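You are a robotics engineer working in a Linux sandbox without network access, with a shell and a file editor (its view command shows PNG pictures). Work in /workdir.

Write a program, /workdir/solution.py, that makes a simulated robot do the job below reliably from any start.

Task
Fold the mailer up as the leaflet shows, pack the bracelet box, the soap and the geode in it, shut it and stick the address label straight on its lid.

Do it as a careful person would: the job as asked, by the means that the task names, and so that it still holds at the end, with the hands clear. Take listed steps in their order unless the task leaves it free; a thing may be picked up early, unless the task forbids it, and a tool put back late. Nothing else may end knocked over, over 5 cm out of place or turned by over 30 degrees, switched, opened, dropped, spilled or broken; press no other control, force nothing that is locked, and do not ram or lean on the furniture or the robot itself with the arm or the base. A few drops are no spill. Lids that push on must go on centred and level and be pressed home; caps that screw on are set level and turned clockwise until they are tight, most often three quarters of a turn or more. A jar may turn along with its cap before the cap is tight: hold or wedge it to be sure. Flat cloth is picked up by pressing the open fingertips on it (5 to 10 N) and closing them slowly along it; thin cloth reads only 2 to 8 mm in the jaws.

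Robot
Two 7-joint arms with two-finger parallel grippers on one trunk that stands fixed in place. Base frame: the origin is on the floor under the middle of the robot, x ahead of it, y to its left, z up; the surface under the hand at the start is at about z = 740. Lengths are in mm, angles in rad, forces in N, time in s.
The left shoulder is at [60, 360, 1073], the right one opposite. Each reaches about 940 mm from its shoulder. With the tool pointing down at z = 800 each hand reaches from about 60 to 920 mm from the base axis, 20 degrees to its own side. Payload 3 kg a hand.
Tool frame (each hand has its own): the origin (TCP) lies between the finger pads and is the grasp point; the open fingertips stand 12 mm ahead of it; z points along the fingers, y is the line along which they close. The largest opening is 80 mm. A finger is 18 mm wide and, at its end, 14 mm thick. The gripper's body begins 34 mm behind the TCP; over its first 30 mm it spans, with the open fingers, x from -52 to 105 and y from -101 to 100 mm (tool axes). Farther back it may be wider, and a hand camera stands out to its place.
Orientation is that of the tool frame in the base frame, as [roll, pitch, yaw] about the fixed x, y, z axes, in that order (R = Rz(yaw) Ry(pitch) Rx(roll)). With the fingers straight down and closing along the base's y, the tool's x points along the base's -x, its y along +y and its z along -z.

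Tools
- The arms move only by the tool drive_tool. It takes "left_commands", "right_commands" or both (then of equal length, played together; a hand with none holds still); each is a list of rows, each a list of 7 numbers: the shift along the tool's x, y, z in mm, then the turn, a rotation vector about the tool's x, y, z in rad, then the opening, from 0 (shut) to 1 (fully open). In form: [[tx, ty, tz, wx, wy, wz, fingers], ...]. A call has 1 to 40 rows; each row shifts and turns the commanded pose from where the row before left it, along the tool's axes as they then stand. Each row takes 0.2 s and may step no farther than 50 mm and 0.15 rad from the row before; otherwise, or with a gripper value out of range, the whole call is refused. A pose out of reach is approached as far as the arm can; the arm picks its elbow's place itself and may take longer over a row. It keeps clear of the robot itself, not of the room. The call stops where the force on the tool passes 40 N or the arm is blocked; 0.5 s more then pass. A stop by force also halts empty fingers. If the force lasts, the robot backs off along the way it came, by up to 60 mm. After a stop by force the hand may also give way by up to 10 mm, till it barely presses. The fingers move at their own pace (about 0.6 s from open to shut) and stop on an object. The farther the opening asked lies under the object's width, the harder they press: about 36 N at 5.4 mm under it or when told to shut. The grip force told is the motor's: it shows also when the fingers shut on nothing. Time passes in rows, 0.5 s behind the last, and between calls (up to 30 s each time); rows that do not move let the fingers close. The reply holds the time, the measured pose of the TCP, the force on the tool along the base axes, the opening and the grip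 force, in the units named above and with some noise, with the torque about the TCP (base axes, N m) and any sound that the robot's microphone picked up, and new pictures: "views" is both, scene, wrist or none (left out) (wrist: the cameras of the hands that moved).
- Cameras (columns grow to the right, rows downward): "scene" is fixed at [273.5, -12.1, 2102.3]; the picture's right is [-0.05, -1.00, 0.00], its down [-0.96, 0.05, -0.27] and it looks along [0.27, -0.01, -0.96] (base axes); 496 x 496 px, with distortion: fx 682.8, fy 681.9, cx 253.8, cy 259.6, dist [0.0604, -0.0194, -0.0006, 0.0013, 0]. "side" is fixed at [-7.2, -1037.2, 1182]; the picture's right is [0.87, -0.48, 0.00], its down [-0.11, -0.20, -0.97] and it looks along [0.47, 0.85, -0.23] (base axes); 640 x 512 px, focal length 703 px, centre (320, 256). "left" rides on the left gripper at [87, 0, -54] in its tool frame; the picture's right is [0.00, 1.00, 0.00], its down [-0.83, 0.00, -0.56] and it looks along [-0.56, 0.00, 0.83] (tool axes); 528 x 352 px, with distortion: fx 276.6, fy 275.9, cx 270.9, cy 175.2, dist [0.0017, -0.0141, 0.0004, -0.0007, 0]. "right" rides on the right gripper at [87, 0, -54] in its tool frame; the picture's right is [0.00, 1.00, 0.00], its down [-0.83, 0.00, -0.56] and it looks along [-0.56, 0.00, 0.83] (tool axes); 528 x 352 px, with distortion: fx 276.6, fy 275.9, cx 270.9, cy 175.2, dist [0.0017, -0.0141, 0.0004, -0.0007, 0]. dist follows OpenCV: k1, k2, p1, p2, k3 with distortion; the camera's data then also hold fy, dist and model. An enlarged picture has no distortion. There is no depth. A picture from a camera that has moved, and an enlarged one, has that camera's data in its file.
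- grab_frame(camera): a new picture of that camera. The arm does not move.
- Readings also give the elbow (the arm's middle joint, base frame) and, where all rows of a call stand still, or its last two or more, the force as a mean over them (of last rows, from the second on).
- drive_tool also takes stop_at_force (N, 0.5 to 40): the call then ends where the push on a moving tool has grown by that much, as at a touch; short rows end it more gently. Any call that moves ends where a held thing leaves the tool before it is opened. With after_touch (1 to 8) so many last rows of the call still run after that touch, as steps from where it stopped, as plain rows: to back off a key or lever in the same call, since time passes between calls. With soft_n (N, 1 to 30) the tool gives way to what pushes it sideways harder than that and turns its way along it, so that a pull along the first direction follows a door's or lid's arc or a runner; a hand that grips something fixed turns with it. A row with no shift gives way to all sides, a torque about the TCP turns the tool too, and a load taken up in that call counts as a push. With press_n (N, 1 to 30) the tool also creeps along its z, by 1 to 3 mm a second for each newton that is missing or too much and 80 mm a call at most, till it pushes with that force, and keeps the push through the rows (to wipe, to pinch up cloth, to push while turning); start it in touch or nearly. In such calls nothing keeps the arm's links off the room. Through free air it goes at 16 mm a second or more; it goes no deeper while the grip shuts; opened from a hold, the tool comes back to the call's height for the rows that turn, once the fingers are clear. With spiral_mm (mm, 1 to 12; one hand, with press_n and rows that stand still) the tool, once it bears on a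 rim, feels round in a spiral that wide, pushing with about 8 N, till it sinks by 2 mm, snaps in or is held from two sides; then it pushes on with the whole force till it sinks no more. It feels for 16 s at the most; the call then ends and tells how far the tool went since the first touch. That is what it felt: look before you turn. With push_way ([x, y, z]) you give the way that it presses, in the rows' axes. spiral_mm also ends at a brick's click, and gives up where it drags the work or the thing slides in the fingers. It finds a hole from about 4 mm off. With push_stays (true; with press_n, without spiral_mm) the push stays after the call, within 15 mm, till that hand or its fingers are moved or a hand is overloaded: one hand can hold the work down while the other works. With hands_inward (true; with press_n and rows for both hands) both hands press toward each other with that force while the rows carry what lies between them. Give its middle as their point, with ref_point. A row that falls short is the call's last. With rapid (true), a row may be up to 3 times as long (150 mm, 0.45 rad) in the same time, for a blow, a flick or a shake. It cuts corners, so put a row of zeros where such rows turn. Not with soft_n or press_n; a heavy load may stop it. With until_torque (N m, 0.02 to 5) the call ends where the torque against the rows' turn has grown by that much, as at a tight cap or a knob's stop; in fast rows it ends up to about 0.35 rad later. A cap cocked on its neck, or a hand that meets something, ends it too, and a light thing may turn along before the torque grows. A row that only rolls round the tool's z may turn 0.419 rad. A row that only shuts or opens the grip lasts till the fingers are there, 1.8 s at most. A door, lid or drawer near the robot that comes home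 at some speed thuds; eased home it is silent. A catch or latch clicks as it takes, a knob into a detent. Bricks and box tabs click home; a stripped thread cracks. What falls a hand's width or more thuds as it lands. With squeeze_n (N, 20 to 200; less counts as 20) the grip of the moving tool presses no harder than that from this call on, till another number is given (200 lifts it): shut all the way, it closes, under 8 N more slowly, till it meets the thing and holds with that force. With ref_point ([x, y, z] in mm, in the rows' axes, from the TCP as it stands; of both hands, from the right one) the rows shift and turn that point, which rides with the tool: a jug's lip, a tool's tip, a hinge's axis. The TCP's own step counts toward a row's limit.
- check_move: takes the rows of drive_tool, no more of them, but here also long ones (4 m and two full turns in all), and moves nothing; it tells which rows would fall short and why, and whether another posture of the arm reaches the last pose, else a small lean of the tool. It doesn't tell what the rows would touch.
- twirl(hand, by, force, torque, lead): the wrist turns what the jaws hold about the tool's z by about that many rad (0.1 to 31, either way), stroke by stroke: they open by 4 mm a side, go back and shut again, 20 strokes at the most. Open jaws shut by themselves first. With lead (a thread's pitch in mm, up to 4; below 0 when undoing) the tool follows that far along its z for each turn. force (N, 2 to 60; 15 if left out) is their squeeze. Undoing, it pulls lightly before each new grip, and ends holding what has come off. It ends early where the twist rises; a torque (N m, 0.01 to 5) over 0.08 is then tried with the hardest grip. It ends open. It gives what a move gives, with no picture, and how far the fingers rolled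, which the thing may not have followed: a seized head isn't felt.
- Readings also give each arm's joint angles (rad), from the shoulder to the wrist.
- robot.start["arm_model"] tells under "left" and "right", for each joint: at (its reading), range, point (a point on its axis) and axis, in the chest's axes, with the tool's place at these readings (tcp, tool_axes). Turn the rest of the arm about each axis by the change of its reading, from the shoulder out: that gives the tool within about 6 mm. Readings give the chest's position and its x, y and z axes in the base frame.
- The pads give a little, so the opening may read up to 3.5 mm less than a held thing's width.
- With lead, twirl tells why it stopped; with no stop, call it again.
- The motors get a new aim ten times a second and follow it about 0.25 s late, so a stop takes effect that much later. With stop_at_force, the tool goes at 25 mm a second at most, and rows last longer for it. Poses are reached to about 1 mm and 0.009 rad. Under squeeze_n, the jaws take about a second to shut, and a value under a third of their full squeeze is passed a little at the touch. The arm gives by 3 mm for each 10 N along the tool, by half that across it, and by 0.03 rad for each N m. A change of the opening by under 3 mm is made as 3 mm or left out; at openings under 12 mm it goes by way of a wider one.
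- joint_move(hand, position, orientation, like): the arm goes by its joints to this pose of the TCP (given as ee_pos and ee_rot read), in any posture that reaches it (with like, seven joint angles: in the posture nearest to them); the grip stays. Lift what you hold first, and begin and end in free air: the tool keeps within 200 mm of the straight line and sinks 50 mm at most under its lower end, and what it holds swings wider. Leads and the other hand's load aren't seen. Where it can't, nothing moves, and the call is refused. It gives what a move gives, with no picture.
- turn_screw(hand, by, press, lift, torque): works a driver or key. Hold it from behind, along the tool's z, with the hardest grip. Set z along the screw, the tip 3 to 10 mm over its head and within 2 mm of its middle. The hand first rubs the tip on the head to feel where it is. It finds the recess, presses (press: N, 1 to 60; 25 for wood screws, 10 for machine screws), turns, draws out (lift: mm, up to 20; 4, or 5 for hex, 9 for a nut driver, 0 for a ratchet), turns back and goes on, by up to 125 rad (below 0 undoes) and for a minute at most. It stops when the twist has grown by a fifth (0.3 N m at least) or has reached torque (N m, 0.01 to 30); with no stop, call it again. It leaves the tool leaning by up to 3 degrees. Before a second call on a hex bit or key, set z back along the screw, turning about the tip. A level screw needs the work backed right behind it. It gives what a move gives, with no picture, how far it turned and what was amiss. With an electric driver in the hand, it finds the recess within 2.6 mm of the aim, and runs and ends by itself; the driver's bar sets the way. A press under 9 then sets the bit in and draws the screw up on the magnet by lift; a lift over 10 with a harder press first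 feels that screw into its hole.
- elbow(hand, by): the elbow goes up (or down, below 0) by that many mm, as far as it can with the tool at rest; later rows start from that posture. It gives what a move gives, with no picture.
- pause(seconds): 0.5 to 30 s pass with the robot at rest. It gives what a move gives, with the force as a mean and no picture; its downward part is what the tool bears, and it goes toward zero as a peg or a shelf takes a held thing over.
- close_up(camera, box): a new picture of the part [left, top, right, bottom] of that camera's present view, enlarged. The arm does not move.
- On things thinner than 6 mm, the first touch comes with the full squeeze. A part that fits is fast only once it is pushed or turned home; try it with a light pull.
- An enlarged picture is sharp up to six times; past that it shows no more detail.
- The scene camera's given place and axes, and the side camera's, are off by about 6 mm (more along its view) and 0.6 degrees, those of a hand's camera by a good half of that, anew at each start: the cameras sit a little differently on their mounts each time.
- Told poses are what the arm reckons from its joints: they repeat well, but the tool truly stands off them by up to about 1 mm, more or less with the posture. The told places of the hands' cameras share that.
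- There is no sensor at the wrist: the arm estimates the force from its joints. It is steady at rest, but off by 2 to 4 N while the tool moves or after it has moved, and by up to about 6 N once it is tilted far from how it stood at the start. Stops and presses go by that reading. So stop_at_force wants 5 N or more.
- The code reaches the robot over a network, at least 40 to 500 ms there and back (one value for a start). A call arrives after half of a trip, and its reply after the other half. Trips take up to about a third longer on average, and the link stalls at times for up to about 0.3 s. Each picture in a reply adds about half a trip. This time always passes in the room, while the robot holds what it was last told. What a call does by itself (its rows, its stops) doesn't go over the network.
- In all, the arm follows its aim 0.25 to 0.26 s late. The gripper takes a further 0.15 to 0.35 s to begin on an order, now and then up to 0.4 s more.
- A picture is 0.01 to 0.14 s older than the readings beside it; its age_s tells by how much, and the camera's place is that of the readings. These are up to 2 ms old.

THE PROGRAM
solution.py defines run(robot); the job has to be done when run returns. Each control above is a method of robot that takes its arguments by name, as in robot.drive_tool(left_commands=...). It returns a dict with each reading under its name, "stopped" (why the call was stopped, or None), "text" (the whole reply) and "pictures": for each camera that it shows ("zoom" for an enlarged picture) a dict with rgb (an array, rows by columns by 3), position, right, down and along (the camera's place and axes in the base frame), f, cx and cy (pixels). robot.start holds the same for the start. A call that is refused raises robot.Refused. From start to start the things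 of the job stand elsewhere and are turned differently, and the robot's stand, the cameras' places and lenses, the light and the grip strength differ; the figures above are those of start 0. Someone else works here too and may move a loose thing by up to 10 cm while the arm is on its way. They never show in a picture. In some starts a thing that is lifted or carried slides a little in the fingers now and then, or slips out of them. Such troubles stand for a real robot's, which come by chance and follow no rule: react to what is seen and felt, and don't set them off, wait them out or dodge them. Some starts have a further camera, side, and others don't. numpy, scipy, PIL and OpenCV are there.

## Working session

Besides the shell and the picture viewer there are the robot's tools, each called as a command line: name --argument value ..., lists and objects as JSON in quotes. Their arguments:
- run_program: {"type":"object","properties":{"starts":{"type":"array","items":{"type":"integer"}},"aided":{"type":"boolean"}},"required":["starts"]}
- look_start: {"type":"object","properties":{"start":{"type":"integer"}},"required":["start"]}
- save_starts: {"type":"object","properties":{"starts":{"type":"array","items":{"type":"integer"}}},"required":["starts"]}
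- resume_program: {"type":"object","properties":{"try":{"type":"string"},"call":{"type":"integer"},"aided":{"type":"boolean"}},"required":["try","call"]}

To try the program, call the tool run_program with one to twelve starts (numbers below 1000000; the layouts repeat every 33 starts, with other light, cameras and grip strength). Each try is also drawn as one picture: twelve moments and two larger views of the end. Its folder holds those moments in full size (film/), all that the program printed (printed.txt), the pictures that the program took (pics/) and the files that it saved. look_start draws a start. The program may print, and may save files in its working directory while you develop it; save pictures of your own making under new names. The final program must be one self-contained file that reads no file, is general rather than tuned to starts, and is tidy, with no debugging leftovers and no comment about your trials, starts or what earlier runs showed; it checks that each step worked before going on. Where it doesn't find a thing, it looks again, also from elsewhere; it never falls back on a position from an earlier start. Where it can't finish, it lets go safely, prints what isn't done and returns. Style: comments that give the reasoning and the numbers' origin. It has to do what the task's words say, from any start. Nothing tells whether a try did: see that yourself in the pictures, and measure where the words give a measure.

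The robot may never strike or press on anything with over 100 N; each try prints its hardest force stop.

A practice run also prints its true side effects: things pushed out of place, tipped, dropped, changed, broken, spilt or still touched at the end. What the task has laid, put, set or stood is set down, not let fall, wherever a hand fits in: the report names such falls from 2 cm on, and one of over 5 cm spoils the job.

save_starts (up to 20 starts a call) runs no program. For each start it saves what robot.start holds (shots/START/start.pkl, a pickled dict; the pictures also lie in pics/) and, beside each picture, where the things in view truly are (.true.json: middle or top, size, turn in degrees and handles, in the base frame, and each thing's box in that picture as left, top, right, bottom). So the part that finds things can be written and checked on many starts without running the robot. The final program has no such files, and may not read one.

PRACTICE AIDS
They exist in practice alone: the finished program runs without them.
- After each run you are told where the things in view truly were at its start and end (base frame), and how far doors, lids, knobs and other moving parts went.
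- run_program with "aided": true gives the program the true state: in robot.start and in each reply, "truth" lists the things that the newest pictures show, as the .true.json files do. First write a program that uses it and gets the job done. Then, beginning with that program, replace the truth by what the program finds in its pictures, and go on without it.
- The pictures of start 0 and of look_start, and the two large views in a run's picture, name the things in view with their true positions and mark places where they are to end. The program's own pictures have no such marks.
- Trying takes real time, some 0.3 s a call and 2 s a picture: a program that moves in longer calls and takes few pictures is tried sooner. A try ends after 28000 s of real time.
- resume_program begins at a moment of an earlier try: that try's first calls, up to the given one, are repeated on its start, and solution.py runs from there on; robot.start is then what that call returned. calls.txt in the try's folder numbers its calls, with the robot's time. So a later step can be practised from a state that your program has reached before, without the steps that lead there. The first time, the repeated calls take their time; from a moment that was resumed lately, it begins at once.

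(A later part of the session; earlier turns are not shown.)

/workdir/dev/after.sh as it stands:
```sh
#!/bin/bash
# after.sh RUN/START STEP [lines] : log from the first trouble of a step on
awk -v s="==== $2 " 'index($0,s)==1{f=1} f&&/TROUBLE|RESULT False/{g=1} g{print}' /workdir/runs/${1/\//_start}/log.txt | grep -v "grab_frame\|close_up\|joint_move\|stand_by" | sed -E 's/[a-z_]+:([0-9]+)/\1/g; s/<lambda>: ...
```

run_program --starts '[8,12,16,17,19,6,11,18]' --aided true

```text
start 8: the program ran to its end; ended at 1264 s after 707 calls; force stops 0; side effects: none; picture: runs/098_start8/film.png
truly, at the start (base frame, mm): mailer middle [670.0, -34.0, 742.0], turned 10.0 degrees; bracelet box middle [496.0, 378.0, 749.0], turned -161.0 degrees; mailer inside top [669.0, -30.0, 743.0], turned 10.0 degrees; soap middle [595.0, 311.0, 749.0], turned -37.0 degrees; geode middle [727.0, 355.0, 749.0], turned -80.0 degrees; address label middle [522.0, -299.0, 815.0], turned -102.0 degrees; label feeder middle [580.0, -311.0, 777.0], turned -102.0 degrees; mailer tuck flap middle [626.0, 205.0, 741.0], turned to 0.0 degrees (shut 90.0, open 0.0); mailer left lid wing middle [539.0, 110.0, 742.0], turned to -0.0 degrees (shut 90.0, open 0.0); mailer left front ear middle [573.0, -134.0, 742.0], turned to -0.0 degrees (shut 90.0, open 0.0); mailer lid middle [640.0, 128.0, 742.0], turned to 0.0 degrees (shut 90.0, open 0.0); mailer left outer wall middle [549.0, -56.0, 742.0], turned to -0.0 degrees (shut 90.0, open 0.0); mailer left wall top middle [518.0, -62.0, 742.0], turned to -0.0 degrees (shut 90.0, open 0.0); mailer left inner wall middle [486.0, -67.0, 742.0], turned to -0.0 degrees (shut 90.0, open 0.0); mailer front wall middle [685.0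, -115.0, 742.0], turned to -0.0 degrees (shut 90.0, open 0.0); mailer left back ear middle [543.0, 26.0, 742.0], turned to -0.0 degrees (shut 90.0, open 0.0)
truly, at the end (base frame, mm): mailer middle [590.0, 73.0, 741.0], turned -89.0 degrees; bracelet box middle [591.0, 119.0, 752.0], turned -89.0 degrees; mailer inside top [594.0, 73.0, 743.0], turned -89.0 degrees; soap middle [619.0, 53.0, 752.0], turned -179.0 degrees; geode middle [573.0, 49.0, 752.0], turned 168.0 degrees; address label middle [591.0, 61.0, 799.0], turned -88.0 degrees; mailer left wall top middle [589.0, 164.0, 800.0], turned to 89.9 degrees (shut 90.0, open 0.0); mailer right wall top middle [591.0, -17.0, 800.0], turned to 88.2 degrees (shut 90.0, open 0.0); mailer left front ear middle [559.0, 163.0, 769.0], turned to 89.5 degrees (shut 90.0, open 0.0); mailer left lid wing middle [590.0, 156.0, 776.0], turned to 88.9 degrees (shut 90.0, open 0.0); mailer right front ear middle [561.0, -17.0, 769.0], turned to 89.5 degrees (shut 90.0, open 0.0); mailer left outer wall middle [589.0, 167.0, 771.0], turned to 89.5 degrees (shut 90.0, open 0.0); mailer right lid wing middle [592.0, -9.0, 776.0], turned to 88.9 degrees (shut 90.0, open 0.0); mailer right outer wall middle [591.0, -20.0, 771.0], turned to 89.5 degrees (shut 90.0, open 0.0); mailer left inner wall middle [589.0, 160.0, 771.0], turned to 89.4 degrees (shut 90.0, open 0.0); mailer right inner wall middle [591.0, -13.0, 771.0], turned to 91.1 degrees (shut 90.0, open 0.0)
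truly, parts that move: mailer tuck flap turns from 90 (shut) to 0 (open) degrees: 0 at the start, 0 to 144.8 on the way, 88 at the end; mailer left lid wing turns from 90 (shut) to 0 (open) degrees: -0 at the start, -5.2 to 150.2 on the way, 88.9 at the end; mailer left front ear turns from 90 (shut) to 0 (open) degrees: -0 at the start, -6.3 to 142.3 on the way, 89.5 at the end; mailer lid turns from 90 (shut) to 0 (open) degrees: 0 at the start, -42.6 to 91.5 on the way, 91.4 at the end; mailer left outer wall turns from 90 (shut) to 0 (open) degrees: -0 at the start, -0.1 to 90.4 on the way, 89.5 at the end; mailer left wall top turns from 90 (shut) to 0 (open) degrees: -0 at the start, -0.4 to 98.3 on the way, 89.9 at the end; mailer left inner wall turns from 90 (shut) to 0 (open) degrees: -0 at the start, -0 to 107.2 on the way, 89.4 at the end; mailer front wall turns from 90 (shut) to 0 (open) degrees: -0 at the start, -0 to 137.8 on the way, 89.4 at the end
clear the ground: the geode is not in the jaws
ALL DONE
707 calls, 1263 s, real 1371 s

start 12: the program ran to its end; ended at 1572 s after 809 calls; force stops 2, the hardest at 43 N; side effects: none; picture: runs/098_start12/film.png
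truly, at the start (base frame, mm): mailer middle [523.0, -6.0, 742.0], turned -117.0 degrees; bracelet box middle [411.0, 269.0, 749.0], turned -81.0 degrees; mailer inside top [526.0, -8.0, 743.0], turned -117.0 degrees; soap middle [521.0, 308.0, 749.0], turned -27.0 degrees; geode middle [655.0, 153.0, 752.0], turned -61.0 degrees; address label middle [597.0, -401.0, 815.0], turned -81.0 degrees; mailer right back ear middle [544.0, -144.0, 741.0], turned to 0.0 degrees (shut 90.0, open 0.0); mailer left inner wall middle [607.0, 160.0, 742.0], turned to 0.0 degrees (shut 90.0, open 0.0); mailer right lid wing middle [623.0, -173.0, 741.0], turned to 0.0 degrees (shut 90.0, open 0.0); mailer left front ear middle [501.0, 132.0, 742.0], turned to -0.0 degrees (shut 90.0, open 0.0); red candle middle [519.0, 554.0, 774.0], turned -90.0 degrees; mailer right outer wall middle [467.0, -115.0, 742.0], turned to -0.0 degrees (shut 90.0, open 0.0); mailer back wall middle [597.0, -44.0, 741.0], turned to 0.0 degrees (shut 90.0, open 0.0); mailer left wall top middle [592.0, 132.0, 742.0], turned to -0.0 degrees (shut 90.0, open 0.0); mailer right wall top middle [453.0, -144.0, 742.0], turned to -0.0 degrees (shut 90.0, open 0.0); mailer lid middle [669.0, -80.0, 741.0], turned to -0.0 degrees (shut 90.0, open 0.0)
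truly, at the end (base frame, mm): mailer middle [519.0, 38.0, 741.0], turned -90.0 degrees; bracelet box middle [521.0, 84.0, 752.0], turned -90.0 degrees; mailer inside top [523.0, 38.0, 743.0], turned -90.0 degrees; soap middle [549.0, 19.0, 752.0], turned -180.0 degrees; geode middle [503.0, 15.0, 752.0], turned 180.0 degrees; address label middle [520.0, 28.0, 799.0], turned -91.0 degrees; mailer left wall top middle [519.0, 129.0, 800.0], turned to 89.4 degrees (shut 90.0, open 0.0); mailer right wall top middle [520.0, -52.0, 799.0], turned to 91.3 degrees (shut 90.0, open 0.0); mailer left front ear middle [488.0, 128.0, 769.0], turned to 89.5 degrees (shut 90.0, open 0.0); mailer right front ear middle [489.0, -52.0, 769.0], turned to 89.5 degrees (shut 90.0, open 0.0); mailer left lid wing middle [520.0, 121.0, 776.0], turned to 88.9 degrees (shut 90.0, open 0.0); mailer right lid wing middle [521.0, -44.0, 776.0], turned to 88.9 degrees (shut 90.0, open 0.0); mailer left outer wall middle [519.0, 132.0, 771.0], turned to 89.5 degrees (shut 90.0, open 0.0); mailer right outer wall middle [520.0, -55.0, 771.0], turned to 89.5 degrees (shut 90.0, open 0.0); mailer left inner wall middle [519.0, 125.0, 771.0], turned to 89.9 degrees (shut 90.0, open 0.0); mailer right inner wall middle [520.0, -48.0, 771.0], turned to 88.0 degrees (shut 90.0, open 0.0)
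truly, parts that move: mailer right back ear turns from 90 (shut) to 0 (open) degrees: 0 at the start, 0 to 142 on the way, 89.5 at the end; mailer left inner wall turns from 90 (shut) to 0 (open) degrees: 0 at the start, 0 to 106.9 on the way, 89.9 at the end; mailer right lid wing turns from 90 (shut) to 0 (open) degrees: 0 at the start, 0 to 151 on the way, 88.9 at the end; mailer left front ear turns from 90 (shut) to 0 (open) degrees: -0 at the start, -8.3 to 142.5 on the way, 89.5 at the end; mailer right outer wall turns from 90 (shut) to 0 (open) degrees: -0 at the start, -0.1 to 90.4 on the way, 89.5 at the end; mailer back wall turns from 90 (shut) to 0 (open) degrees: 0 at the start, 0 to 132.1 on the way, 91.1 at the end; mailer left wall top turns from 90 (shut) to 0 (open) degrees: -0 at the start, -0.4 to 98.1 on the way, 89.4 at the end; mailer right wall top turns from 90 (shut) to 0 (open) degrees: -0 at the start, -0.3 to 99.1 on the way, 91.3 at the end
clear the ground: the thing slipped out of the fingers
clear the ground: the geode slipped out of the fingers
fold the front wall: the mailer is not seen as it should be
fold the right ears: stopped in row 18 (right hand): the force on the tool passed its limit at 43 N (the readings are from after the stop); the commanded pose is now the measured one
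ALL DONE
809 calls, 1570 s, real 1647 s

start 16: the program ran to its end; ended at 1295 s after 750 calls; force stops 0; side effects: none; picture: runs/098_start16/film.png
truly, at the start (base frame, mm): mailer middle [584.0, 39.0, 742.0], turned -124.0 degrees; bracelet box middle [544.0, 339.0, 749.0], turned -46.0 degrees; mailer inside top [587.0, 37.0, 743.0], turned -124.0 degrees; soap middle [570.0, 454.0, 749.0], turned -175.0 degrees; geode middle [770.0, 258.0, 749.0], turned 173.0 degrees; address label middle [648.0, -287.0, 815.0], turned -83.0 degrees; mailer right wall top middle [498.0, -90.0, 742.0], turned to -0.0 degrees (shut 90.0, open 0.0); mailer right outer wall middle [516.0, -63.0, 742.0], turned to -0.0 degrees (shut 90.0, open 0.0); mailer left front ear middle [579.0, 179.0, 742.0], turned to -0.0 degrees (shut 90.0, open 0.0); mailer right inner wall middle [481.0, -117.0, 742.0], turned to -0.0 degrees (shut 90.0, open 0.0); mailer right back ear middle [589.0, -101.0, 742.0], turned to -0.0 degrees (shut 90.0, open 0.0); mailer right front ear middle [453.0, -11.0, 742.0], turned to -0.0 degrees (shut 90.0, open 0.0); mailer right lid wing middle [664.0, -138.0, 742.0], turned to -0.0 degrees (shut 90.0, open 0.0); mailer back wall middle [653.0, -7.0, 742.0], turned to -0.0 degrees (shut 90.0, open 0.0); mailer left inner wall middle [687.0, 194.0, 742.0], turned to -0.0 degrees (shut 90.0, open 0.0); mailer left wall top middle [670.0, 168.0, 742.0], turned to -0.0 degrees (shut 90.0, open 0.0)
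truly, at the end (base frame, mm): mailer middle [571.0, 129.0, 741.0], turned -91.0 degrees; bracelet box middle [574.0, 172.0, 752.0], turned -91.0 degrees; mailer inside top [575.0, 129.0, 743.0], turned -91.0 degrees; soap middle [599.0, 107.0, 752.0], turned 179.0 degrees; geode middle [553.0, 106.0, 752.0], turned 166.0 degrees; address label middle [571.0, 117.0, 799.0], turned -92.0 degrees; mailer right wall top middle [569.0, 38.0, 800.0], turned to 88.6 degrees (shut 90.0, open 0.0); mailer left wall top middle [573.0, 219.0, 799.0], turned to 90.9 degrees (shut 90.0, open 0.0); mailer left front ear middle [543.0, 219.0, 769.0], turned to 89.5 degrees (shut 90.0, open 0.0); mailer right lid wing middle [570.0, 46.0, 776.0], turned to 88.9 degrees (shut 90.0, open 0.0); mailer right front ear middle [538.0, 39.0, 769.0], turned to 89.5 degrees (shut 90.0, open 0.0); mailer left lid wing middle [574.0, 211.0, 776.0], turned to 89.0 degrees (shut 90.0, open 0.0); mailer right outer wall middle [569.0, 35.0, 771.0], turned to 89.5 degrees (shut 90.0, open 0.0); mailer left outer wall middle [573.0, 222.0, 771.0], turned to 89.5 degrees (shut 90.0, open 0.0); mailer right inner wall middle [569.0, 42.0, 771.0], turned to 90.7 degrees (shut 90.0, open 0.0); mailer left inner wall middle [573.0, 215.0, 771.0], turned to 88.4 degrees (shut 90.0, open 0.0)
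truly, parts that move: mailer right wall top turns from 90 (shut) to 0 (open) degrees: -0 at the start, -0.3 to 99 on the way, 88.6 at the end; mailer right outer wall turns from 90 (shut) to 0 (open) degrees: -0 at the start, -0.2 to 90.4 on the way, 89.5 at the end; mailer left front ear turns from 90 (shut) to 0 (open) degrees: -0 at the start, -5.8 to 141.4 on the way, 89.5 at the end; mailer right inner wall turns from 90 (shut) to 0 (open) degrees: -0 at the start, -0 to 106.5 on the way, 90.7 at the end; mailer right back ear turns from 90 (shut) to 0 (open) degrees: -0 at the start, -0 to 141.6 on the way, 89.5 at the end; mailer right front ear turns from 90 (shut) to 0 (open) degrees: -0 at the start, -5.8 to 143.7 on the way, 89.5 at the end; mailer right lid wing turns from 90 (shut) to 0 (open) degrees: -0 at the start, -1.5 to 151.4 on the way, 88.9 at the end; mailer back wall turns from 90 (shut) to 0 (open) degrees: -0 at the start, -0 to 133.2 on the way, 91.1 at the end
fold the right ears: a hand did not reach its place
ALL DONE
750 calls, 1294 s, real 1410 s

start 17: the program ran to its end; ended at 1179 s after 657 calls; force stops 0; side effects: none; picture: runs/098_start17/film.png
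truly, at the start (base frame, mm): mailer middle [602.0, 39.0, 741.0], turned -107.0 degrees; bracelet box middle [584.0, 470.0, 749.0], turned 92.0 degrees; mailer inside top [606.0, 38.0, 743.0], turned -107.0 degrees; soap middle [590.0, 311.0, 749.0], turned 177.0 degrees; geode middle [851.0, 270.0, 749.0], turned -89.0 degrees; address label middle [752.0, -299.0, 815.0], turned -84.0 degrees; mailer right front ear middle [490.0, -45.0, 741.0], turned to -0.0 degrees (shut 90.0, open 0.0); mailer right wall top middle [556.0, -109.0, 741.0], turned to 0.0 degrees (shut 90.0, open 0.0); mailer right outer wall middle [565.0, -78.0, 741.0], turned to -0.0 degrees (shut 90.0, open 0.0); mailer right inner wall middle [546.0, -139.0, 741.0], turned to 0.0 degrees (shut 90.0, open 0.0); mailer front wall middle [523.0, 64.0, 741.0], turned to 0.0 degrees (shut 90.0, open 0.0); mailer right back ear middle [646.0, -94.0, 741.0], turned to 0.0 degrees (shut 90.0, open 0.0); mailer left front ear middle [558.0, 172.0, 741.0], turned to -0.0 degrees (shut 90.0, open 0.0); mailer left inner wall middle [658.0, 217.0, 741.0], turned to 0.0 degrees (shut 90.0, open 0.0); candle cup middle [572.0, 656.0, 754.0], turned 90.0 degrees; mailer left wall top middle [648.0, 187.0, 741.0], turned to 0.0 degrees (shut 90.0, open 0.0)
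truly, at the end (base frame, mm): mailer middle [585.0, 28.0, 741.0], turned -84.0 degrees; bracelet box middle [584.0, 71.0, 752.0], turned 96.0 degrees; mailer inside top [589.0, 28.0, 743.0], turned -84.0 degrees; soap middle [799.0, 331.0, 749.0], turned 180.0 degrees; geode middle [795.0, 490.0, 749.0], turned -179.0 degrees; address label middle [752.0, -299.0, 815.0], turned -84.0 degrees; mailer left lid wing middle [650.0, 138.0, 848.0], turned to -1.4 degrees (shut 90.0, open 0.0); mailer right lid wing middle [670.0, -67.0, 848.0], turned to -1.4 degrees (shut 90.0, open 0.0); mailer tuck flap middle [681.0, 37.0, 922.0], turned to 19.3 degrees (shut 90.0, open 0.0); mailer right wall top middle [594.0, -62.0, 799.0], turned to 92.3 degrees (shut 90.0, open 0.0); mailer left wall top middle [576.0, 118.0, 800.0], turned to 89.5 degrees (shut 90.0, open 0.0); mailer right front ear middle [564.0, -65.0, 769.0], turned to 89.5 degrees (shut 90.0, open 0.0); mailer right outer wall middle [594.0, -65.0, 771.0], turned to 89.5 degrees (shut 90.0, open 0.0); mailer lid middle [659.0, 35.0, 848.0], turned to -22.0 degrees (shut 90.0, open 0.0); mailer right inner wall middle [593.0, -58.0, 771.0], turned to 87.0 degrees (shut 90.0, open 0.0); mailer left outer wall middle [576.0, 121.0, 771.0], turned to 89.5 degrees (shut 90.0, open 0.0)
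truly, parts that move: mailer right front ear turns from 90 (shut) to 0 (open) degrees: -0 at the start, -8.8 to 141.7 on the way, 89.5 at the end; mailer right wall top turns from 90 (shut) to 0 (open) degrees: 0 at the start, -0.3 to 99.1 on the way, 92.3 at the end; mailer right outer wall turns from 90 (shut) to 0 (open) degrees: -0 at the start, -0 to 90.4 on the way, 89.5 at the end; mailer right inner wall turns from 90 (shut) to 0 (open) degrees: 0 at the start, 0 to 110.1 on the way, 87 at the end; mailer front wall turns from 90 (shut) to 0 (open) degrees: 0 at the start, 0 to 139 on the way, 89.9 at the end; mailer right back ear turns from 90 (shut) to 0 (open) degrees: 0 at the start, 0 to 141.7 on the way, 89.5 at the end; mailer left front ear turns from 90 (shut) to 0 (open) degrees: -0 at the start, -8.8 to 141.9 on the way, 89.5 at the end; mailer left inner wall turns from 90 (shut) to 0 (open) degrees: 0 at the start, 0 to 106.9 on the way, 89.8 at the end
pack the soap: the soap is not in the jaws
pack the soap: the soap has slid too far in the fingers
pack the soap: the soap has slid too far in the fingers
pack the soap: stopped in row 8 (left hand): the force on the tool changed by as much as was asked; the commanded pose now lies on the row's line, as far along as the tool got
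pack the soap: the thing slipped out of the fingers
pack the soap: stopped in row 7 (left hand): the force on the tool changed by as much as was asked; the commanded pose now lies on the row's line, as far along as the tool got
FAILED at 15 pack the soap
657 calls, 1177 s, real 1162 s

start 19: the program ran to its end; ended at 1491 s after 797 calls; force stops 0; side effects: none; picture: runs/098_start19/film.png
truly, at the start (base frame, mm): mailer middle [553.0, -35.0, 741.0], turned -100.0 degrees; bracelet box middle [501.0, 275.0, 749.0], turned 54.0 degrees; mailer inside top [557.0, -36.0, 743.0], turned -100.0 degrees; soap middle [656.0, 259.0, 749.0], turned -48.0 degrees; geode middle [720.0, 174.0, 749.0], turned 99.0 degrees; address label middle [688.0, -344.0, 815.0], turned -73.0 degrees; label feeder middle [745.0, -327.0, 777.0], turned -73.0 degrees; mailer right inner wall middle [522.0, -219.0, 741.0], turned to 0.0 degrees (shut 90.0, open 0.0); mailer right back ear middle [614.0, -161.0, 741.0], turned to 0.0 degrees (shut 90.0, open 0.0); mailer right wall top middle [527.0, -188.0, 741.0], turned to 0.0 degrees (shut 90.0, open 0.0); mailer right outer wall middle [532.0, -156.0, 741.0], turned to -0.0 degrees (shut 90.0, open 0.0); mailer right lid wing middle [698.0, -164.0, 741.0], turned to 0.0 degrees (shut 90.0, open 0.0); mailer left inner wall middle [584.0, 149.0, 741.0], turned to 0.0 degrees (shut 90.0, open 0.0); mailer right front ear middle [453.0, -134.0, 741.0], turned to -0.0 degrees (shut 90.0, open 0.0); mailer left wall top middle [579.0, 118.0, 741.0], turned to 0.0 degrees (shut 90.0, open 0.0); mailer back wall middle [635.0, -49.0, 741.0], turned to -0.0 degrees (shut 90.0, open 0.0)
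truly, at the end (base frame, mm): mailer middle [549.0, 33.0, 741.0], turned -86.0 degrees; bracelet box middle [550.0, 73.0, 752.0], turned 94.0 degrees; mailer inside top [553.0, 33.0, 743.0], turned -86.0 degrees; soap middle [580.0, 13.0, 752.0], turned -176.0 degrees; geode middle [533.0, 3.0, 752.0], turned -4.0 degrees; address label middle [550.0, 22.0, 799.0], turned -85.0 degrees; mailer left wall top middle [544.0, 123.0, 799.0], turned to 92.1 degrees (shut 90.0, open 0.0); mailer right wall top middle [555.0, -58.0, 800.0], turned to 88.8 degrees (shut 90.0, open 0.0); mailer left lid wing middle [545.0, 115.0, 776.0], turned to 88.9 degrees (shut 90.0, open 0.0); mailer left front ear middle [513.0, 121.0, 769.0], turned to 89.5 degrees (shut 90.0, open 0.0); mailer left outer wall middle [543.0, 126.0, 771.0], turned to 89.5 degrees (shut 90.0, open 0.0); mailer right front ear middle [524.0, -59.0, 769.0], turned to 89.5 degrees (shut 90.0, open 0.0); mailer right lid wing middle [555.0, -50.0, 776.0], turned to 89.0 degrees (shut 90.0, open 0.0); mailer left inner wall middle [544.0, 119.0, 771.0], turned to 87.2 degrees (shut 90.0, open 0.0); mailer right outer wall middle [555.0, -61.0, 771.0], turned to 89.5 degrees (shut 90.0, open 0.0); mailer right inner wall middle [555.0, -54.0, 771.0], turned to 90.5 degrees (shut 90.0, open 0.0)
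truly, parts that move: mailer right inner wall turns from 90 (shut) to 0 (open) degrees: 0 at the start, 0 to 110.7 on the way, 90.5 at the end; mailer right back ear turns from 90 (shut) to 0 (open) degrees: 0 at the start, 0 to 142.2 on the way, 89.5 at the end; mailer right wall top turns from 90 (shut) to 0 (open) degrees: 0 at the start, -0.3 to 98.6 on the way, 88.8 at the end; mailer right outer wall turns from 90 (shut) to 0 (open) degrees: -0 at the start, -0 to 90.4 on the way, 89.5 at the end; mailer right lid wing turns from 90 (shut) to 0 (open) degrees: 0 at the start, -1.5 to 152 on the way, 89 at the end; mailer left inner wall turns from 90 (shut) to 0 (open) degrees: 0 at the start, 0 to 106.7 on the way, 87.2 at the end; mailer right front ear turns from 90 (shut) to 0 (open) degrees: -0 at the start, -7 to 142.2 on the way, 89.5 at the end; mailer left wall top turns from 90 (shut) to 0 (open) degrees: 0 at the start, -0.4 to 99 on the way, 92.1 at the end
roll the right wall: not right yet
pack the soap: stopped in row 8 (left hand): the force on the tool changed by as much as was asked; the commanded pose now lies on the row's line, as far along as the tool got
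ALL DONE
797 calls, 1490 s, real 1591 s

start 6: the program ran to its end; ended at 1543 s after 912 calls; force stops 5, the hardest at 47 N; side effects: none; picture: runs/098_start6/film.png
truly, at the start (base frame, mm): mailer middle [565.0, 2.0, 741.0], turned -112.0 degrees; bracelet box middle [594.0, 269.0, 749.0], turned 32.0 degrees; mailer inside top [568.0, 1.0, 743.0], turned -112.0 degrees; soap middle [520.0, 485.0, 749.0], turned -167.0 degrees; geode middle [437.0, 333.0, 749.0], turned -65.0 degrees; address label middle [523.0, -281.0, 815.0], turned -91.0 degrees; mailer right outer wall middle [519.0, -111.0, 741.0], turned to -0.0 degrees (shut 90.0, open 0.0); mailer right wall top middle [507.0, -141.0, 741.0], turned to 0.0 degrees (shut 90.0, open 0.0); mailer right inner wall middle [495.0, -171.0, 741.0], turned to 0.0 degrees (shut 90.0, open 0.0); mailer left front ear middle [532.0, 138.0, 741.0], turned to -0.0 degrees (shut 90.0, open 0.0); mailer right back ear middle [598.0, -134.0, 741.0], turned to 0.0 degrees (shut 90.0, open 0.0); mailer right front ear middle [446.0, -72.0, 741.0], turned to -0.0 degrees (shut 90.0, open 0.0); label feeder middle [583.0, -283.0, 777.0], turned -91.0 degrees; mailer left inner wall middle [635.0, 175.0, 741.0], turned to 0.0 degrees (shut 90.0, open 0.0); mailer back wall middle [642.0, -29.0, 741.0], turned to -0.0 degrees (shut 90.0, open 0.0); mailer front wall middle [488.0, 33.0, 741.0], turned to 0.0 degrees (shut 90.0, open 0.0)
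truly, at the end (base frame, mm): mailer middle [534.0, 111.0, 741.0], turned -87.0 degrees; bracelet box middle [533.0, 153.0, 752.0], turned 92.0 degrees; mailer inside top [538.0, 111.0, 743.0], turned -87.0 degrees; soap middle [563.0, 90.0, 752.0], turned -179.0 degrees; geode middle [515.0, 82.0, 752.0], turned -171.0 degrees; address label middle [536.0, 99.0, 799.0], turned -87.0 degrees; mailer left wall top middle [530.0, 201.0, 799.0], turned to 92.8 degrees (shut 90.0, open 0.0); mailer right wall top middle [538.0, 21.0, 800.0], turned to 88.8 degrees (shut 90.0, open 0.0); mailer right front ear middle [508.0, 20.0, 769.0], turned to 89.5 degrees (shut 90.0, open 0.0); mailer left lid wing middle [531.0, 194.0, 776.0], turned to 88.9 degrees (shut 90.0, open 0.0); mailer left front ear middle [499.0, 200.0, 769.0], turned to 89.5 degrees (shut 90.0, open 0.0); mailer left outer wall middle [529.0, 205.0, 771.0], turned to 89.5 degrees (shut 90.0, open 0.0); mailer right lid wing middle [539.0, 29.0, 776.0], turned to 88.9 degrees (shut 90.0, open 0.0); mailer right outer wall middle [539.0, 18.0, 771.0], turned to 89.5 degrees (shut 90.0, open 0.0); mailer left inner wall middle [530.0, 197.0, 771.0], turned to 86.5 degrees (shut 90.0, open 0.0); mailer right inner wall middle [538.0, 25.0, 771.0], turned to 90.5 degrees (shut 90.0, open 0.0)
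truly, parts that move: mailer right outer wall turns from 90 (shut) to 0 (open) degrees: -0 at the start, -0 to 90.4 on the way, 89.5 at the end; mailer right wall top turns from 90 (shut) to 0 (open) degrees: 0 at the start, -0.3 to 98.7 on the way, 88.8 at the end; mailer right inner wall turns from 90 (shut) to 0 (open) degrees: 0 at the start, 0 to 110.7 on the way, 90.5 at the end; mailer left front ear turns from 90 (shut) to 0 (open) degrees: -0 at the start, -5 to 140.9 on the way, 89.5 at the end; mailer right back ear turns from 90 (shut) to 0 (open) degrees: 0 at the start, 0 to 133.3 on the way, 89.5 at the end; mailer right front ear turns from 90 (shut) to 0 (open) degrees: -0 at the start, -5 to 142.8 on the way, 89.5 at the end; mailer left inner wall turns from 90 (shut) to 0 (open) degrees: 0 at the start, 0 to 107.2 on the way, 86.5 at the end; mailer back wall turns from 90 (shut) to 0 (open) degrees: -0 at the start, -0 to 134.1 on the way, 91.1 at the end
fold the front wall: not right yet
fold the right ears: the holding hand was jolted
roll the right wall: not right yet
ALL DONE
912 calls, 1542 s, real 1631 s

start 11: the program ran to its end; ended at 1451 s after 794 calls; force stops 0; side effects: none; picture: runs/098_start11/film.png
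truly, at the start (base frame, mm): mailer middle [619.0, -86.0, 742.0], turned -68.0 degrees; bracelet box middle [567.0, 256.0, 749.0], turned 58.0 degrees; mailer inside top [623.0, -84.0, 743.0], turned -68.0 degrees; soap middle [716.0, 211.0, 749.0], turned -117.0 degrees; geode middle [792.0, 308.0, 749.0], turned 87.0 degrees; address label middle [495.0, -317.0, 815.0], turned -96.0 degrees; label feeder middle [555.0, -323.0, 777.0], turned -96.0 degrees; mailer right front ear middle [586.0, -222.0, 742.0], turned to -0.0 degrees (shut 90.0, open 0.0); mailer front wall middle [542.0, -117.0, 742.0], turned to -0.0 degrees (shut 90.0, open 0.0); mailer right outer wall middle [665.0, -199.0, 742.0], turned to -0.0 degrees (shut 90.0, open 0.0); mailer right wall top middle [677.0, -229.0, 742.0], turned to -0.0 degrees (shut 90.0, open 0.0); mailer right inner wall middle [689.0, -258.0, 742.0], turned to -0.0 degrees (shut 90.0, open 0.0); mailer left inner wall middle [549.0, 87.0, 742.0], turned to -0.0 degrees (shut 90.0, open 0.0); mailer left back ear middle [652.0, 50.0, 742.0], turned to -0.0 degrees (shut 90.0, open 0.0); mailer left lid wing middle [733.0, 72.0, 742.0], turned to -0.0 degrees (shut 90.0, open 0.0); mailer left front ear middle [501.0, -11.0, 742.0], turned to -0.0 degrees (shut 90.0, open 0.0)
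truly, at the end (base frame, mm): mailer middle [616.0, -18.0, 741.0], turned -90.0 degrees; bracelet box middle [616.0, 22.0, 752.0], turned 90.0 degrees; mailer inside top [620.0, -18.0, 743.0], turned -90.0 degrees; soap middle [645.0, -41.0, 752.0], turned 180.0 degrees; geode middle [597.0, -44.0, 752.0], turned 2.0 degrees; address label middle [617.0, -30.0, 799.0], turned -89.0 degrees; mailer left wall top middle [616.0, 72.0, 800.0], turned to 89.6 degrees (shut 90.0, open 0.0); mailer right wall top middle [615.0, -108.0, 800.0], turned to 88.3 degrees (shut 90.0, open 0.0); label feeder middle [555.0, -323.0, 777.0], turned -96.0 degrees; mailer left front ear middle [585.0, 72.0, 769.0], turned to 89.5 degrees (shut 90.0, open 0.0); mailer left lid wing middle [617.0, 64.0, 776.0], turned to 89.1 degrees (shut 90.0, open 0.0); mailer right front ear middle [585.0, -108.0, 769.0], turned to 89.5 degrees (shut 90.0, open 0.0); mailer right lid wing middle [616.0, -100.0, 776.0], turned to 88.9 degrees (shut 90.0, open 0.0); mailer left outer wall middle [616.0, 75.0, 771.0], turned to 89.5 degrees (shut 90.0, open 0.0); mailer right outer wall middle [615.0, -112.0, 771.0], turned to 89.5 degrees (shut 90.0, open 0.0); mailer left inner wall middle [616.0, 68.0, 771.0], turned to 89.7 degrees (shut 90.0, open 0.0)
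truly, parts that move: mailer right front ear turns from 90 (shut) to 0 (open) degrees: -0 at the start, -5.3 to 143.6 on the way, 89.5 at the end; mailer front wall turns from 90 (shut) to 0 (open) degrees: -0 at the start, -0 to 137.3 on the way, 89.4 at the end; mailer right outer wall turns from 90 (shut) to 0 (open) degrees: -0 at the start, -0.1 to 90.4 on the way, 89.5 at the end; mailer right wall top turns from 90 (shut) to 0 (open) degrees: -0 at the start, -0.3 to 98.5 on the way, 88.3 at the end; mailer right inner wall turns from 90 (shut) to 0 (open) degrees: -0 at the start, -0 to 110.4 on the way, 91 at the end; mailer left inner wall turns from 90 (shut) to 0 (open) degrees: -0 at the start, -0 to 106.8 on the way, 89.7 at the end; mailer left back ear turns from 90 (shut) to 0 (open) degrees: -0 at the start, -0 to 143.5 on the way, 89.5 at the end; mailer left lid wing turns from 90 (shut) to 0 (open) degrees: -0 at the start, -5.5 to 152.7 on the way, 89.1 at the end
fold the right ears: a hand did not reach its place
ALL DONE
794 calls, 1450 s, real 1512 s

start 18: the program ran to its end; ended at 816 s after 443 calls; force stops 0; side effects: none; picture: runs/098_start18/film.png
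truly, at the start (base frame, mm): mailer middle [635.0, 41.0, 742.0], turned -174.0 degrees; bracelet box middle [666.0, 255.0, 749.0], turned -143.0 degrees; mailer inside top [635.0, 37.0, 743.0], turned -174.0 degrees; soap middle [494.0, 209.0, 749.0], turned -116.0 degrees; geode middle [771.0, 269.0, 749.0], turned 66.0 degrees; address label middle [558.0, -315.0, 815.0], turned -90.0 degrees; label feeder middle [618.0, -315.0, 777.0], turned -90.0 degrees; mailer right lid wing middle [548.0, -133.0, 742.0], turned to -0.0 degrees (shut 90.0, open 0.0); mailer tuck flap middle [658.0, -200.0, 741.0], turned to 0.0 degrees (shut 90.0, open 0.0); mailer lid middle [651.0, -122.0, 742.0], turned to 0.0 degrees (shut 90.0, open 0.0); mailer right back ear middle [530.0, -51.0, 742.0], turned to -0.0 degrees (shut 90.0, open 0.0); mailer back wall middle [643.0, -42.0, 742.0], turned to -0.0 degrees (shut 90.0, open 0.0); mailer left lid wing middle [754.0, -113.0, 742.0], turned to -0.0 degrees (shut 90.0, open 0.0); mailer right outer wall middle [513.0, 29.0, 742.0], turned to -0.0 degrees (shut 90.0, open 0.0); mailer right wall top middle [481.0, 26.0, 742.0], turned to -0.0 degrees (shut 90.0, open 0.0); mailer left back ear middle [756.0, -29.0, 742.0], turned to -0.0 degrees (shut 90.0, open 0.0)
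truly, at the end (base frame, mm): mailer middle [472.0, 132.0, 742.0], turned -90.0 degrees; bracelet box middle [702.0, 420.0, 749.0], turned -90.0 degrees; mailer inside top [476.0, 132.0, 743.0], turned -90.0 degrees; soap middle [689.0, 536.0, 749.0], turned -180.0 degrees; geode middle [805.0, 331.0, 749.0], turned -9.0 degrees; address label middle [558.0, -315.0, 815.0], turned -90.0 degrees; mailer right lid wing middle [583.0, 28.0, 835.0], turned to -0.4 degrees (shut 90.0, open 0.0); mailer left lid wing middle [582.0, 235.0, 835.0], turned to 0.4 degrees (shut 90.0, open 0.0); mailer tuck flap middle [626.0, 132.0, 898.0], turned to 19.1 degrees (shut 90.0, open 0.0); mailer right back ear middle [515.0, 38.0, 776.0], turned to 81.8 degrees (shut 90.0, open 0.0); mailer right front ear middle [436.0, 40.0, 773.0], turned to 85.9 degrees (shut 90.0, open 0.0); mailer left front ear middle [412.0, 245.0, 769.0], turned to -1.0 degrees (shut 90.0, open 0.0); mailer left back ear middle [536.0, 245.0, 767.0], turned to 0.0 degrees (shut 90.0, open 0.0); mailer right inner wall middle [472.0, -55.0, 743.0], turned to 0.1 degrees (shut 90.0, open 0.0); mailer lid middle [582.0, 132.0, 835.0], turned to -18.7 degrees (shut 90.0, open 0.0); mailer left inner wall middle [472.0, 318.0, 741.0], turned to 0.3 degrees (shut 90.0, open 0.0)
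truly, parts that move: mailer right lid wing turns from 90 (shut) to 0 (open) degrees: -0 at the start, -0.4 to 0.1 on the way, -0.4 at the end; mailer tuck flap turns from 90 (shut) to 0 (open) degrees: 0 at the start, 0 to 42.9 on the way, 19.1 at the end; mailer lid turns from 90 (shut) to 0 (open) degrees: 0 at the start, -39.6 to 11.3 on the way, -18.7 at the end; mailer right back ear turns from 90 (shut) to 0 (open) degrees: -0 at the start, -0 to 140.4 on the way, 81.8 at the end; mailer back wall turns from 90 (shut) to 0 (open) degrees: -0 at the start, -0 to 133.7 on the way, 67.9 at the end; mailer left lid wing turns from 90 (shut) to 0 (open) degrees: -0 at the start, -0 to 0.5 on the way, 0.4 at the end; mailer right outer wall turns from 90 (shut) to 0 (open) degrees: -0 at the start, -0 to 2.8 on the way, 0.8 at the end; mailer right wall top turns from 90 (shut) to 0 (open) degrees: -0 at the start, -0 to 0.3 on the way, 0.3 at the end
fold the right ears: a hand did not reach its place
fold the right ears: a hand did not reach its place
fold the right ears: a hand did not reach its place
fold the right ears: a hand did not reach its place
FAILED at 7 fold the right ears
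443 calls, 815 s, real 789 s
```

```bash
cd /workdir && wc -l src/*.py && ls runs | tail -12 && dev/after.sh 098/18 7 120
```

```text
   201 src/a_geometry.py
   353 src/b_vision.py
   441 src/c_motion.py
   265 src/d_plan.py
   885 src/e_steps.py
    10 src/f_run.py
  2155 total
095_start5
095_start8
096_start4
097_start15
098_start11
098_start12
098_start16
098_start17
098_start18
098_start19
098_start6
098_start8
 TROUBLE a hand did not reach its place
299 559s 2124 withdraw pause |l [473.8 308.4 754.7] F[-3 -1 35] o79.4 e-137f |r [455.5 39.5 807.8] F[-2 2 0] o29.7 e-64
300 561s 2124 withdraw 1 |r [455.6 40. 808.3] F[-2 1 -1] o69.7
301 562s 2124 withdraw 11 |r [455.6 40. 808.2] F[-2 1 -1] o69.7 e-64 right hand out of reach, approached as far as the arm can: row 1 (row 1: the arm 
310 575s 2124 withdraw 11 |l [473.7 308.9 810.2] F[-1 -1 -1] o79.7 e-93f
311 578s 2124 withdraw 12 |r [451.3 39.8 862.7] F[-1 0 0] o69.7 e151
 LOOK x=475 y=131 yaw=-90 F=80 B=67 L=-18 T=18 rbe=84 rfe=87(+3.5) [0.5s 0.99]
328 605s 1715>1711>1591 travel 13 |l [474.1 309.6 783.9] F[-3 -1 -1] o79.7 e-98f
330 607s 1715>1711>1592 land 4 |l [474.2 308.7 759.5] F[-2 -1 -1] o79.7
331 610s 1715>1711>1592 land 12 |l [473.7 308.9 754.6] F[1 0 34] o79.4 e-134f
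333 615s 1718>1740 travel 21 |r [452. 28.6 828.3] F[-1 1 0] o71.8 e55
334 617s 1718>1741 move 5 |r [452.2 28. 789.5] F[-2 0 0] o71.8
335 620s 1718>1742 grip 1 |r [451.8 27.2 789.9] F[-2 -1 2] o2.7
336 623s 1718>1746 move 14 |r [437.6 73.7 787.8] F[-2 6 0] o2.7 e100
337 629s 1718>1747 pause pause |l [473.7 308.9 754.6] F[0 -1 35] o79.4 e-134f |r [437.8 73.6 787.8] F[-2 5 0] o2.7 e99
338 632s 1718>1748 move 12 |r [454.6 39.7 789.5] F[-2 1 0] o2.7 e69
339 633s 1718>1749 grip 1 |r [454.3 40.6 789.9] F[-2 1 0] o29.7
340 635s 1718>1750 move 5 |r [454. 39.6 809. ] F[-1 0 -2] o29.7 right hand out of reach, approached as far as the arm can: row 3 (row 3: the arm would
 TROUBLE a hand did not reach its place
341 636s 2124 withdraw pause |l [473.7 308.8 754.6] F[0 0 34] o79.4 e-134f |r [454. 39.8 808.9] F[-1 0 -1] o29.7 e67
342 637s 2124 withdraw 1 |r [453.7 39.5 809.2] F[-1 1 -2] o69.7
343 638s 2124 withdraw 11 |r [453.7 39.5 809.2] F[-1 1 -2] o69.7 e67 right hand out of reach, approached as far as the arm can: row 1 (row 1: the arm 
349 647s 2124 withdraw 11 |l [473.4 308.8 809.5] F[-4 -2 -1] o79.7 e-92f
350 650s 2124 withdraw 12 |r [450.2 40.5 864.5] F[-2 0 -1] o69.7 e155
 LOOK x=474 y=132 yaw=-90 F=80 B=67 L=-18 T=18 rbe=87(+5.1) rfe=87 [0.4s 0.99]
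367 676s 1715>1711>1591 travel 13 |l [472.6 309.8 783. ] F[-3 -1 -1] o79.7 e-103f
370 680s 1715>1711>1592 land 4 |l [474. 309. 758.8] F[-2 -1 1] o79.7
371 683s 1715>1711>1592 land 12 |l [472.9 308.6 754.6] F[-2 -1 37] o79.9 e-132f
373 688s 1718>1740 travel 21 |r [450.5 28.8 829.5] F[-1 1 0] o71.6 e24
374 690s 1718>1741 move 6 |r [450.7 28.3 789.2] F[-1 1 1] o71.6 e24
375 693s 1718>1742 grip 1 |r [451.7 27.5 789.9] F[-1 -1 1] o3.0
376 696s 1718>1746 move 14 |r [437.4 74.6 787.7] F[0 8 0] o2.7 e69
377 702s 1718>1747 pause pause |l [472.9 308.6 754.6] F[-3 -1 37] o79.9 e-132f |r [437.6 74.5 787.7] F[0 7 0] o2.7 e69
378 705s 1718>1748 move 12 |r [453.9 39.9 789.3] F[0 2 0] o2.7 e35
379 706s 1718>1749 grip 1 |r [453.4 40.6 788.9] F[-2 1 0] o29.7
380 708s 1718>1750 move 5 |r [453.2 40.4 808.6] F[-2 0 -1] o29.7 right hand out of reach, approached as far as the arm can: row 3 (row 3: the arm woul
 TROUBLE a hand did not reach its place
381 709s 2124 withdraw pause |l [472.9 308.5 754.6] F[-2 -1 37] o79.9 e-132f |r [453. 40.5 808.3] F[-2 0 -1] o29.7 e34
382 710s 2124 withdraw 1 |r [452.6 40.2 808.4] F[-2 0 0] o69.7
383 711s 2124 withdraw 11 |r [452.6 40.2 808.4] F[-2 0 0] o69.7 e34 right hand out of reach, approached as far as the arm can: row 1 (row 1: the arm w
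388 719s 2124 withdraw 11 |l [472.7 308.3 809.1] F[-1 -1 -2] o79.7 e-93f
389 722s 2124 withdraw 12 |r [449. 40.1 862.8] F[-1 0 0] o69.7 e173
 LOOK x=473 y=132 yaw=-90 F=80 B=68 L=-18 T=18 rbe=84 rfe=86 [0.4s 0.99]
406 749s 1715>1711>1591 travel 13 |l [473.8 310.8 783.5] F[-2 -3 -1] o79.7 e-99f
409 752s 1715>1711>1592 land 4 |l [472.6 310.1 759. ] F[-2 -2 -1] o79.7
410 755s 1715>1711>1592 land 12 |l [471.8 309. 754.6] F[0 -2 35] o79.9 e-132f
412 760s 1718>1740 travel 20 |r [450.6 28.6 829.1] F[-1 0 1] o70.2 e31
413 762s 1718>1741 move 6 |r [450.7 28.3 789.1] F[-1 0 0] o70.2 e35
414 764s 1718>1742 grip 1 |r [450.8 27.5 789.5] F[0 -3 2] o3.0
415 768s 1718>1746 move 14 |r [436.8 74.5 787.4] F[2 8 0] o3.0 e75
416 774s 1718>1747 pause pause |l [471.8 309. 754.6] F[0 -2 36] o79.9 e-133f |r [437.1 74.4 787.3] F[1 6 0] o3.0 e75
417 777s 1718>1748 move 12 |r [453. 40.2 788.8] F[0 -1 1] o3.0 e45
418 778s 1718>1749 grip 1 |r [452.4 41.1 789.2] F[-1 1 0] o30.0
419 780s 1718>1750 move 5 |r [452.7 40.2 810.2] F[-1 1 -1] o30.0 right hand out of reach, approached as far as the arm can: row 3 (row 3: the arm woul
 TROUBLE a hand did not reach its place
420 781s 2124 withdraw pause |l [471.7 309. 754.6] F[0 -2 35] o79.9 e-132f |r [452.4 40.7 810.5] F[-1 1 0] o30.0 e44
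421 782s 2124 withdraw 1 |r [452.2 40.5 810.9] F[-1 0 0] o69.9
422 783s 2124 withdraw 11 |r [452.3 40.5 810.9] F[-1 1 0] o69.9 e45 right hand out of reach, approached as far as the arm can: row 1 (row 1: the arm w
427 791s 2124 withdraw 11 |l [471. 309. 809.6] F[-2 -1 -1] o79.7 e-92f
428 794s 2124 withdraw 11 |r [448. 40.6 866.1] F[-2 0 1] o69.9 e155
 LOOK x=472 y=132 yaw=-90 F=79 B=67 L=-18 T=18 rbe=85(+2.7) rfe=88 [0.5s 0.99]
```

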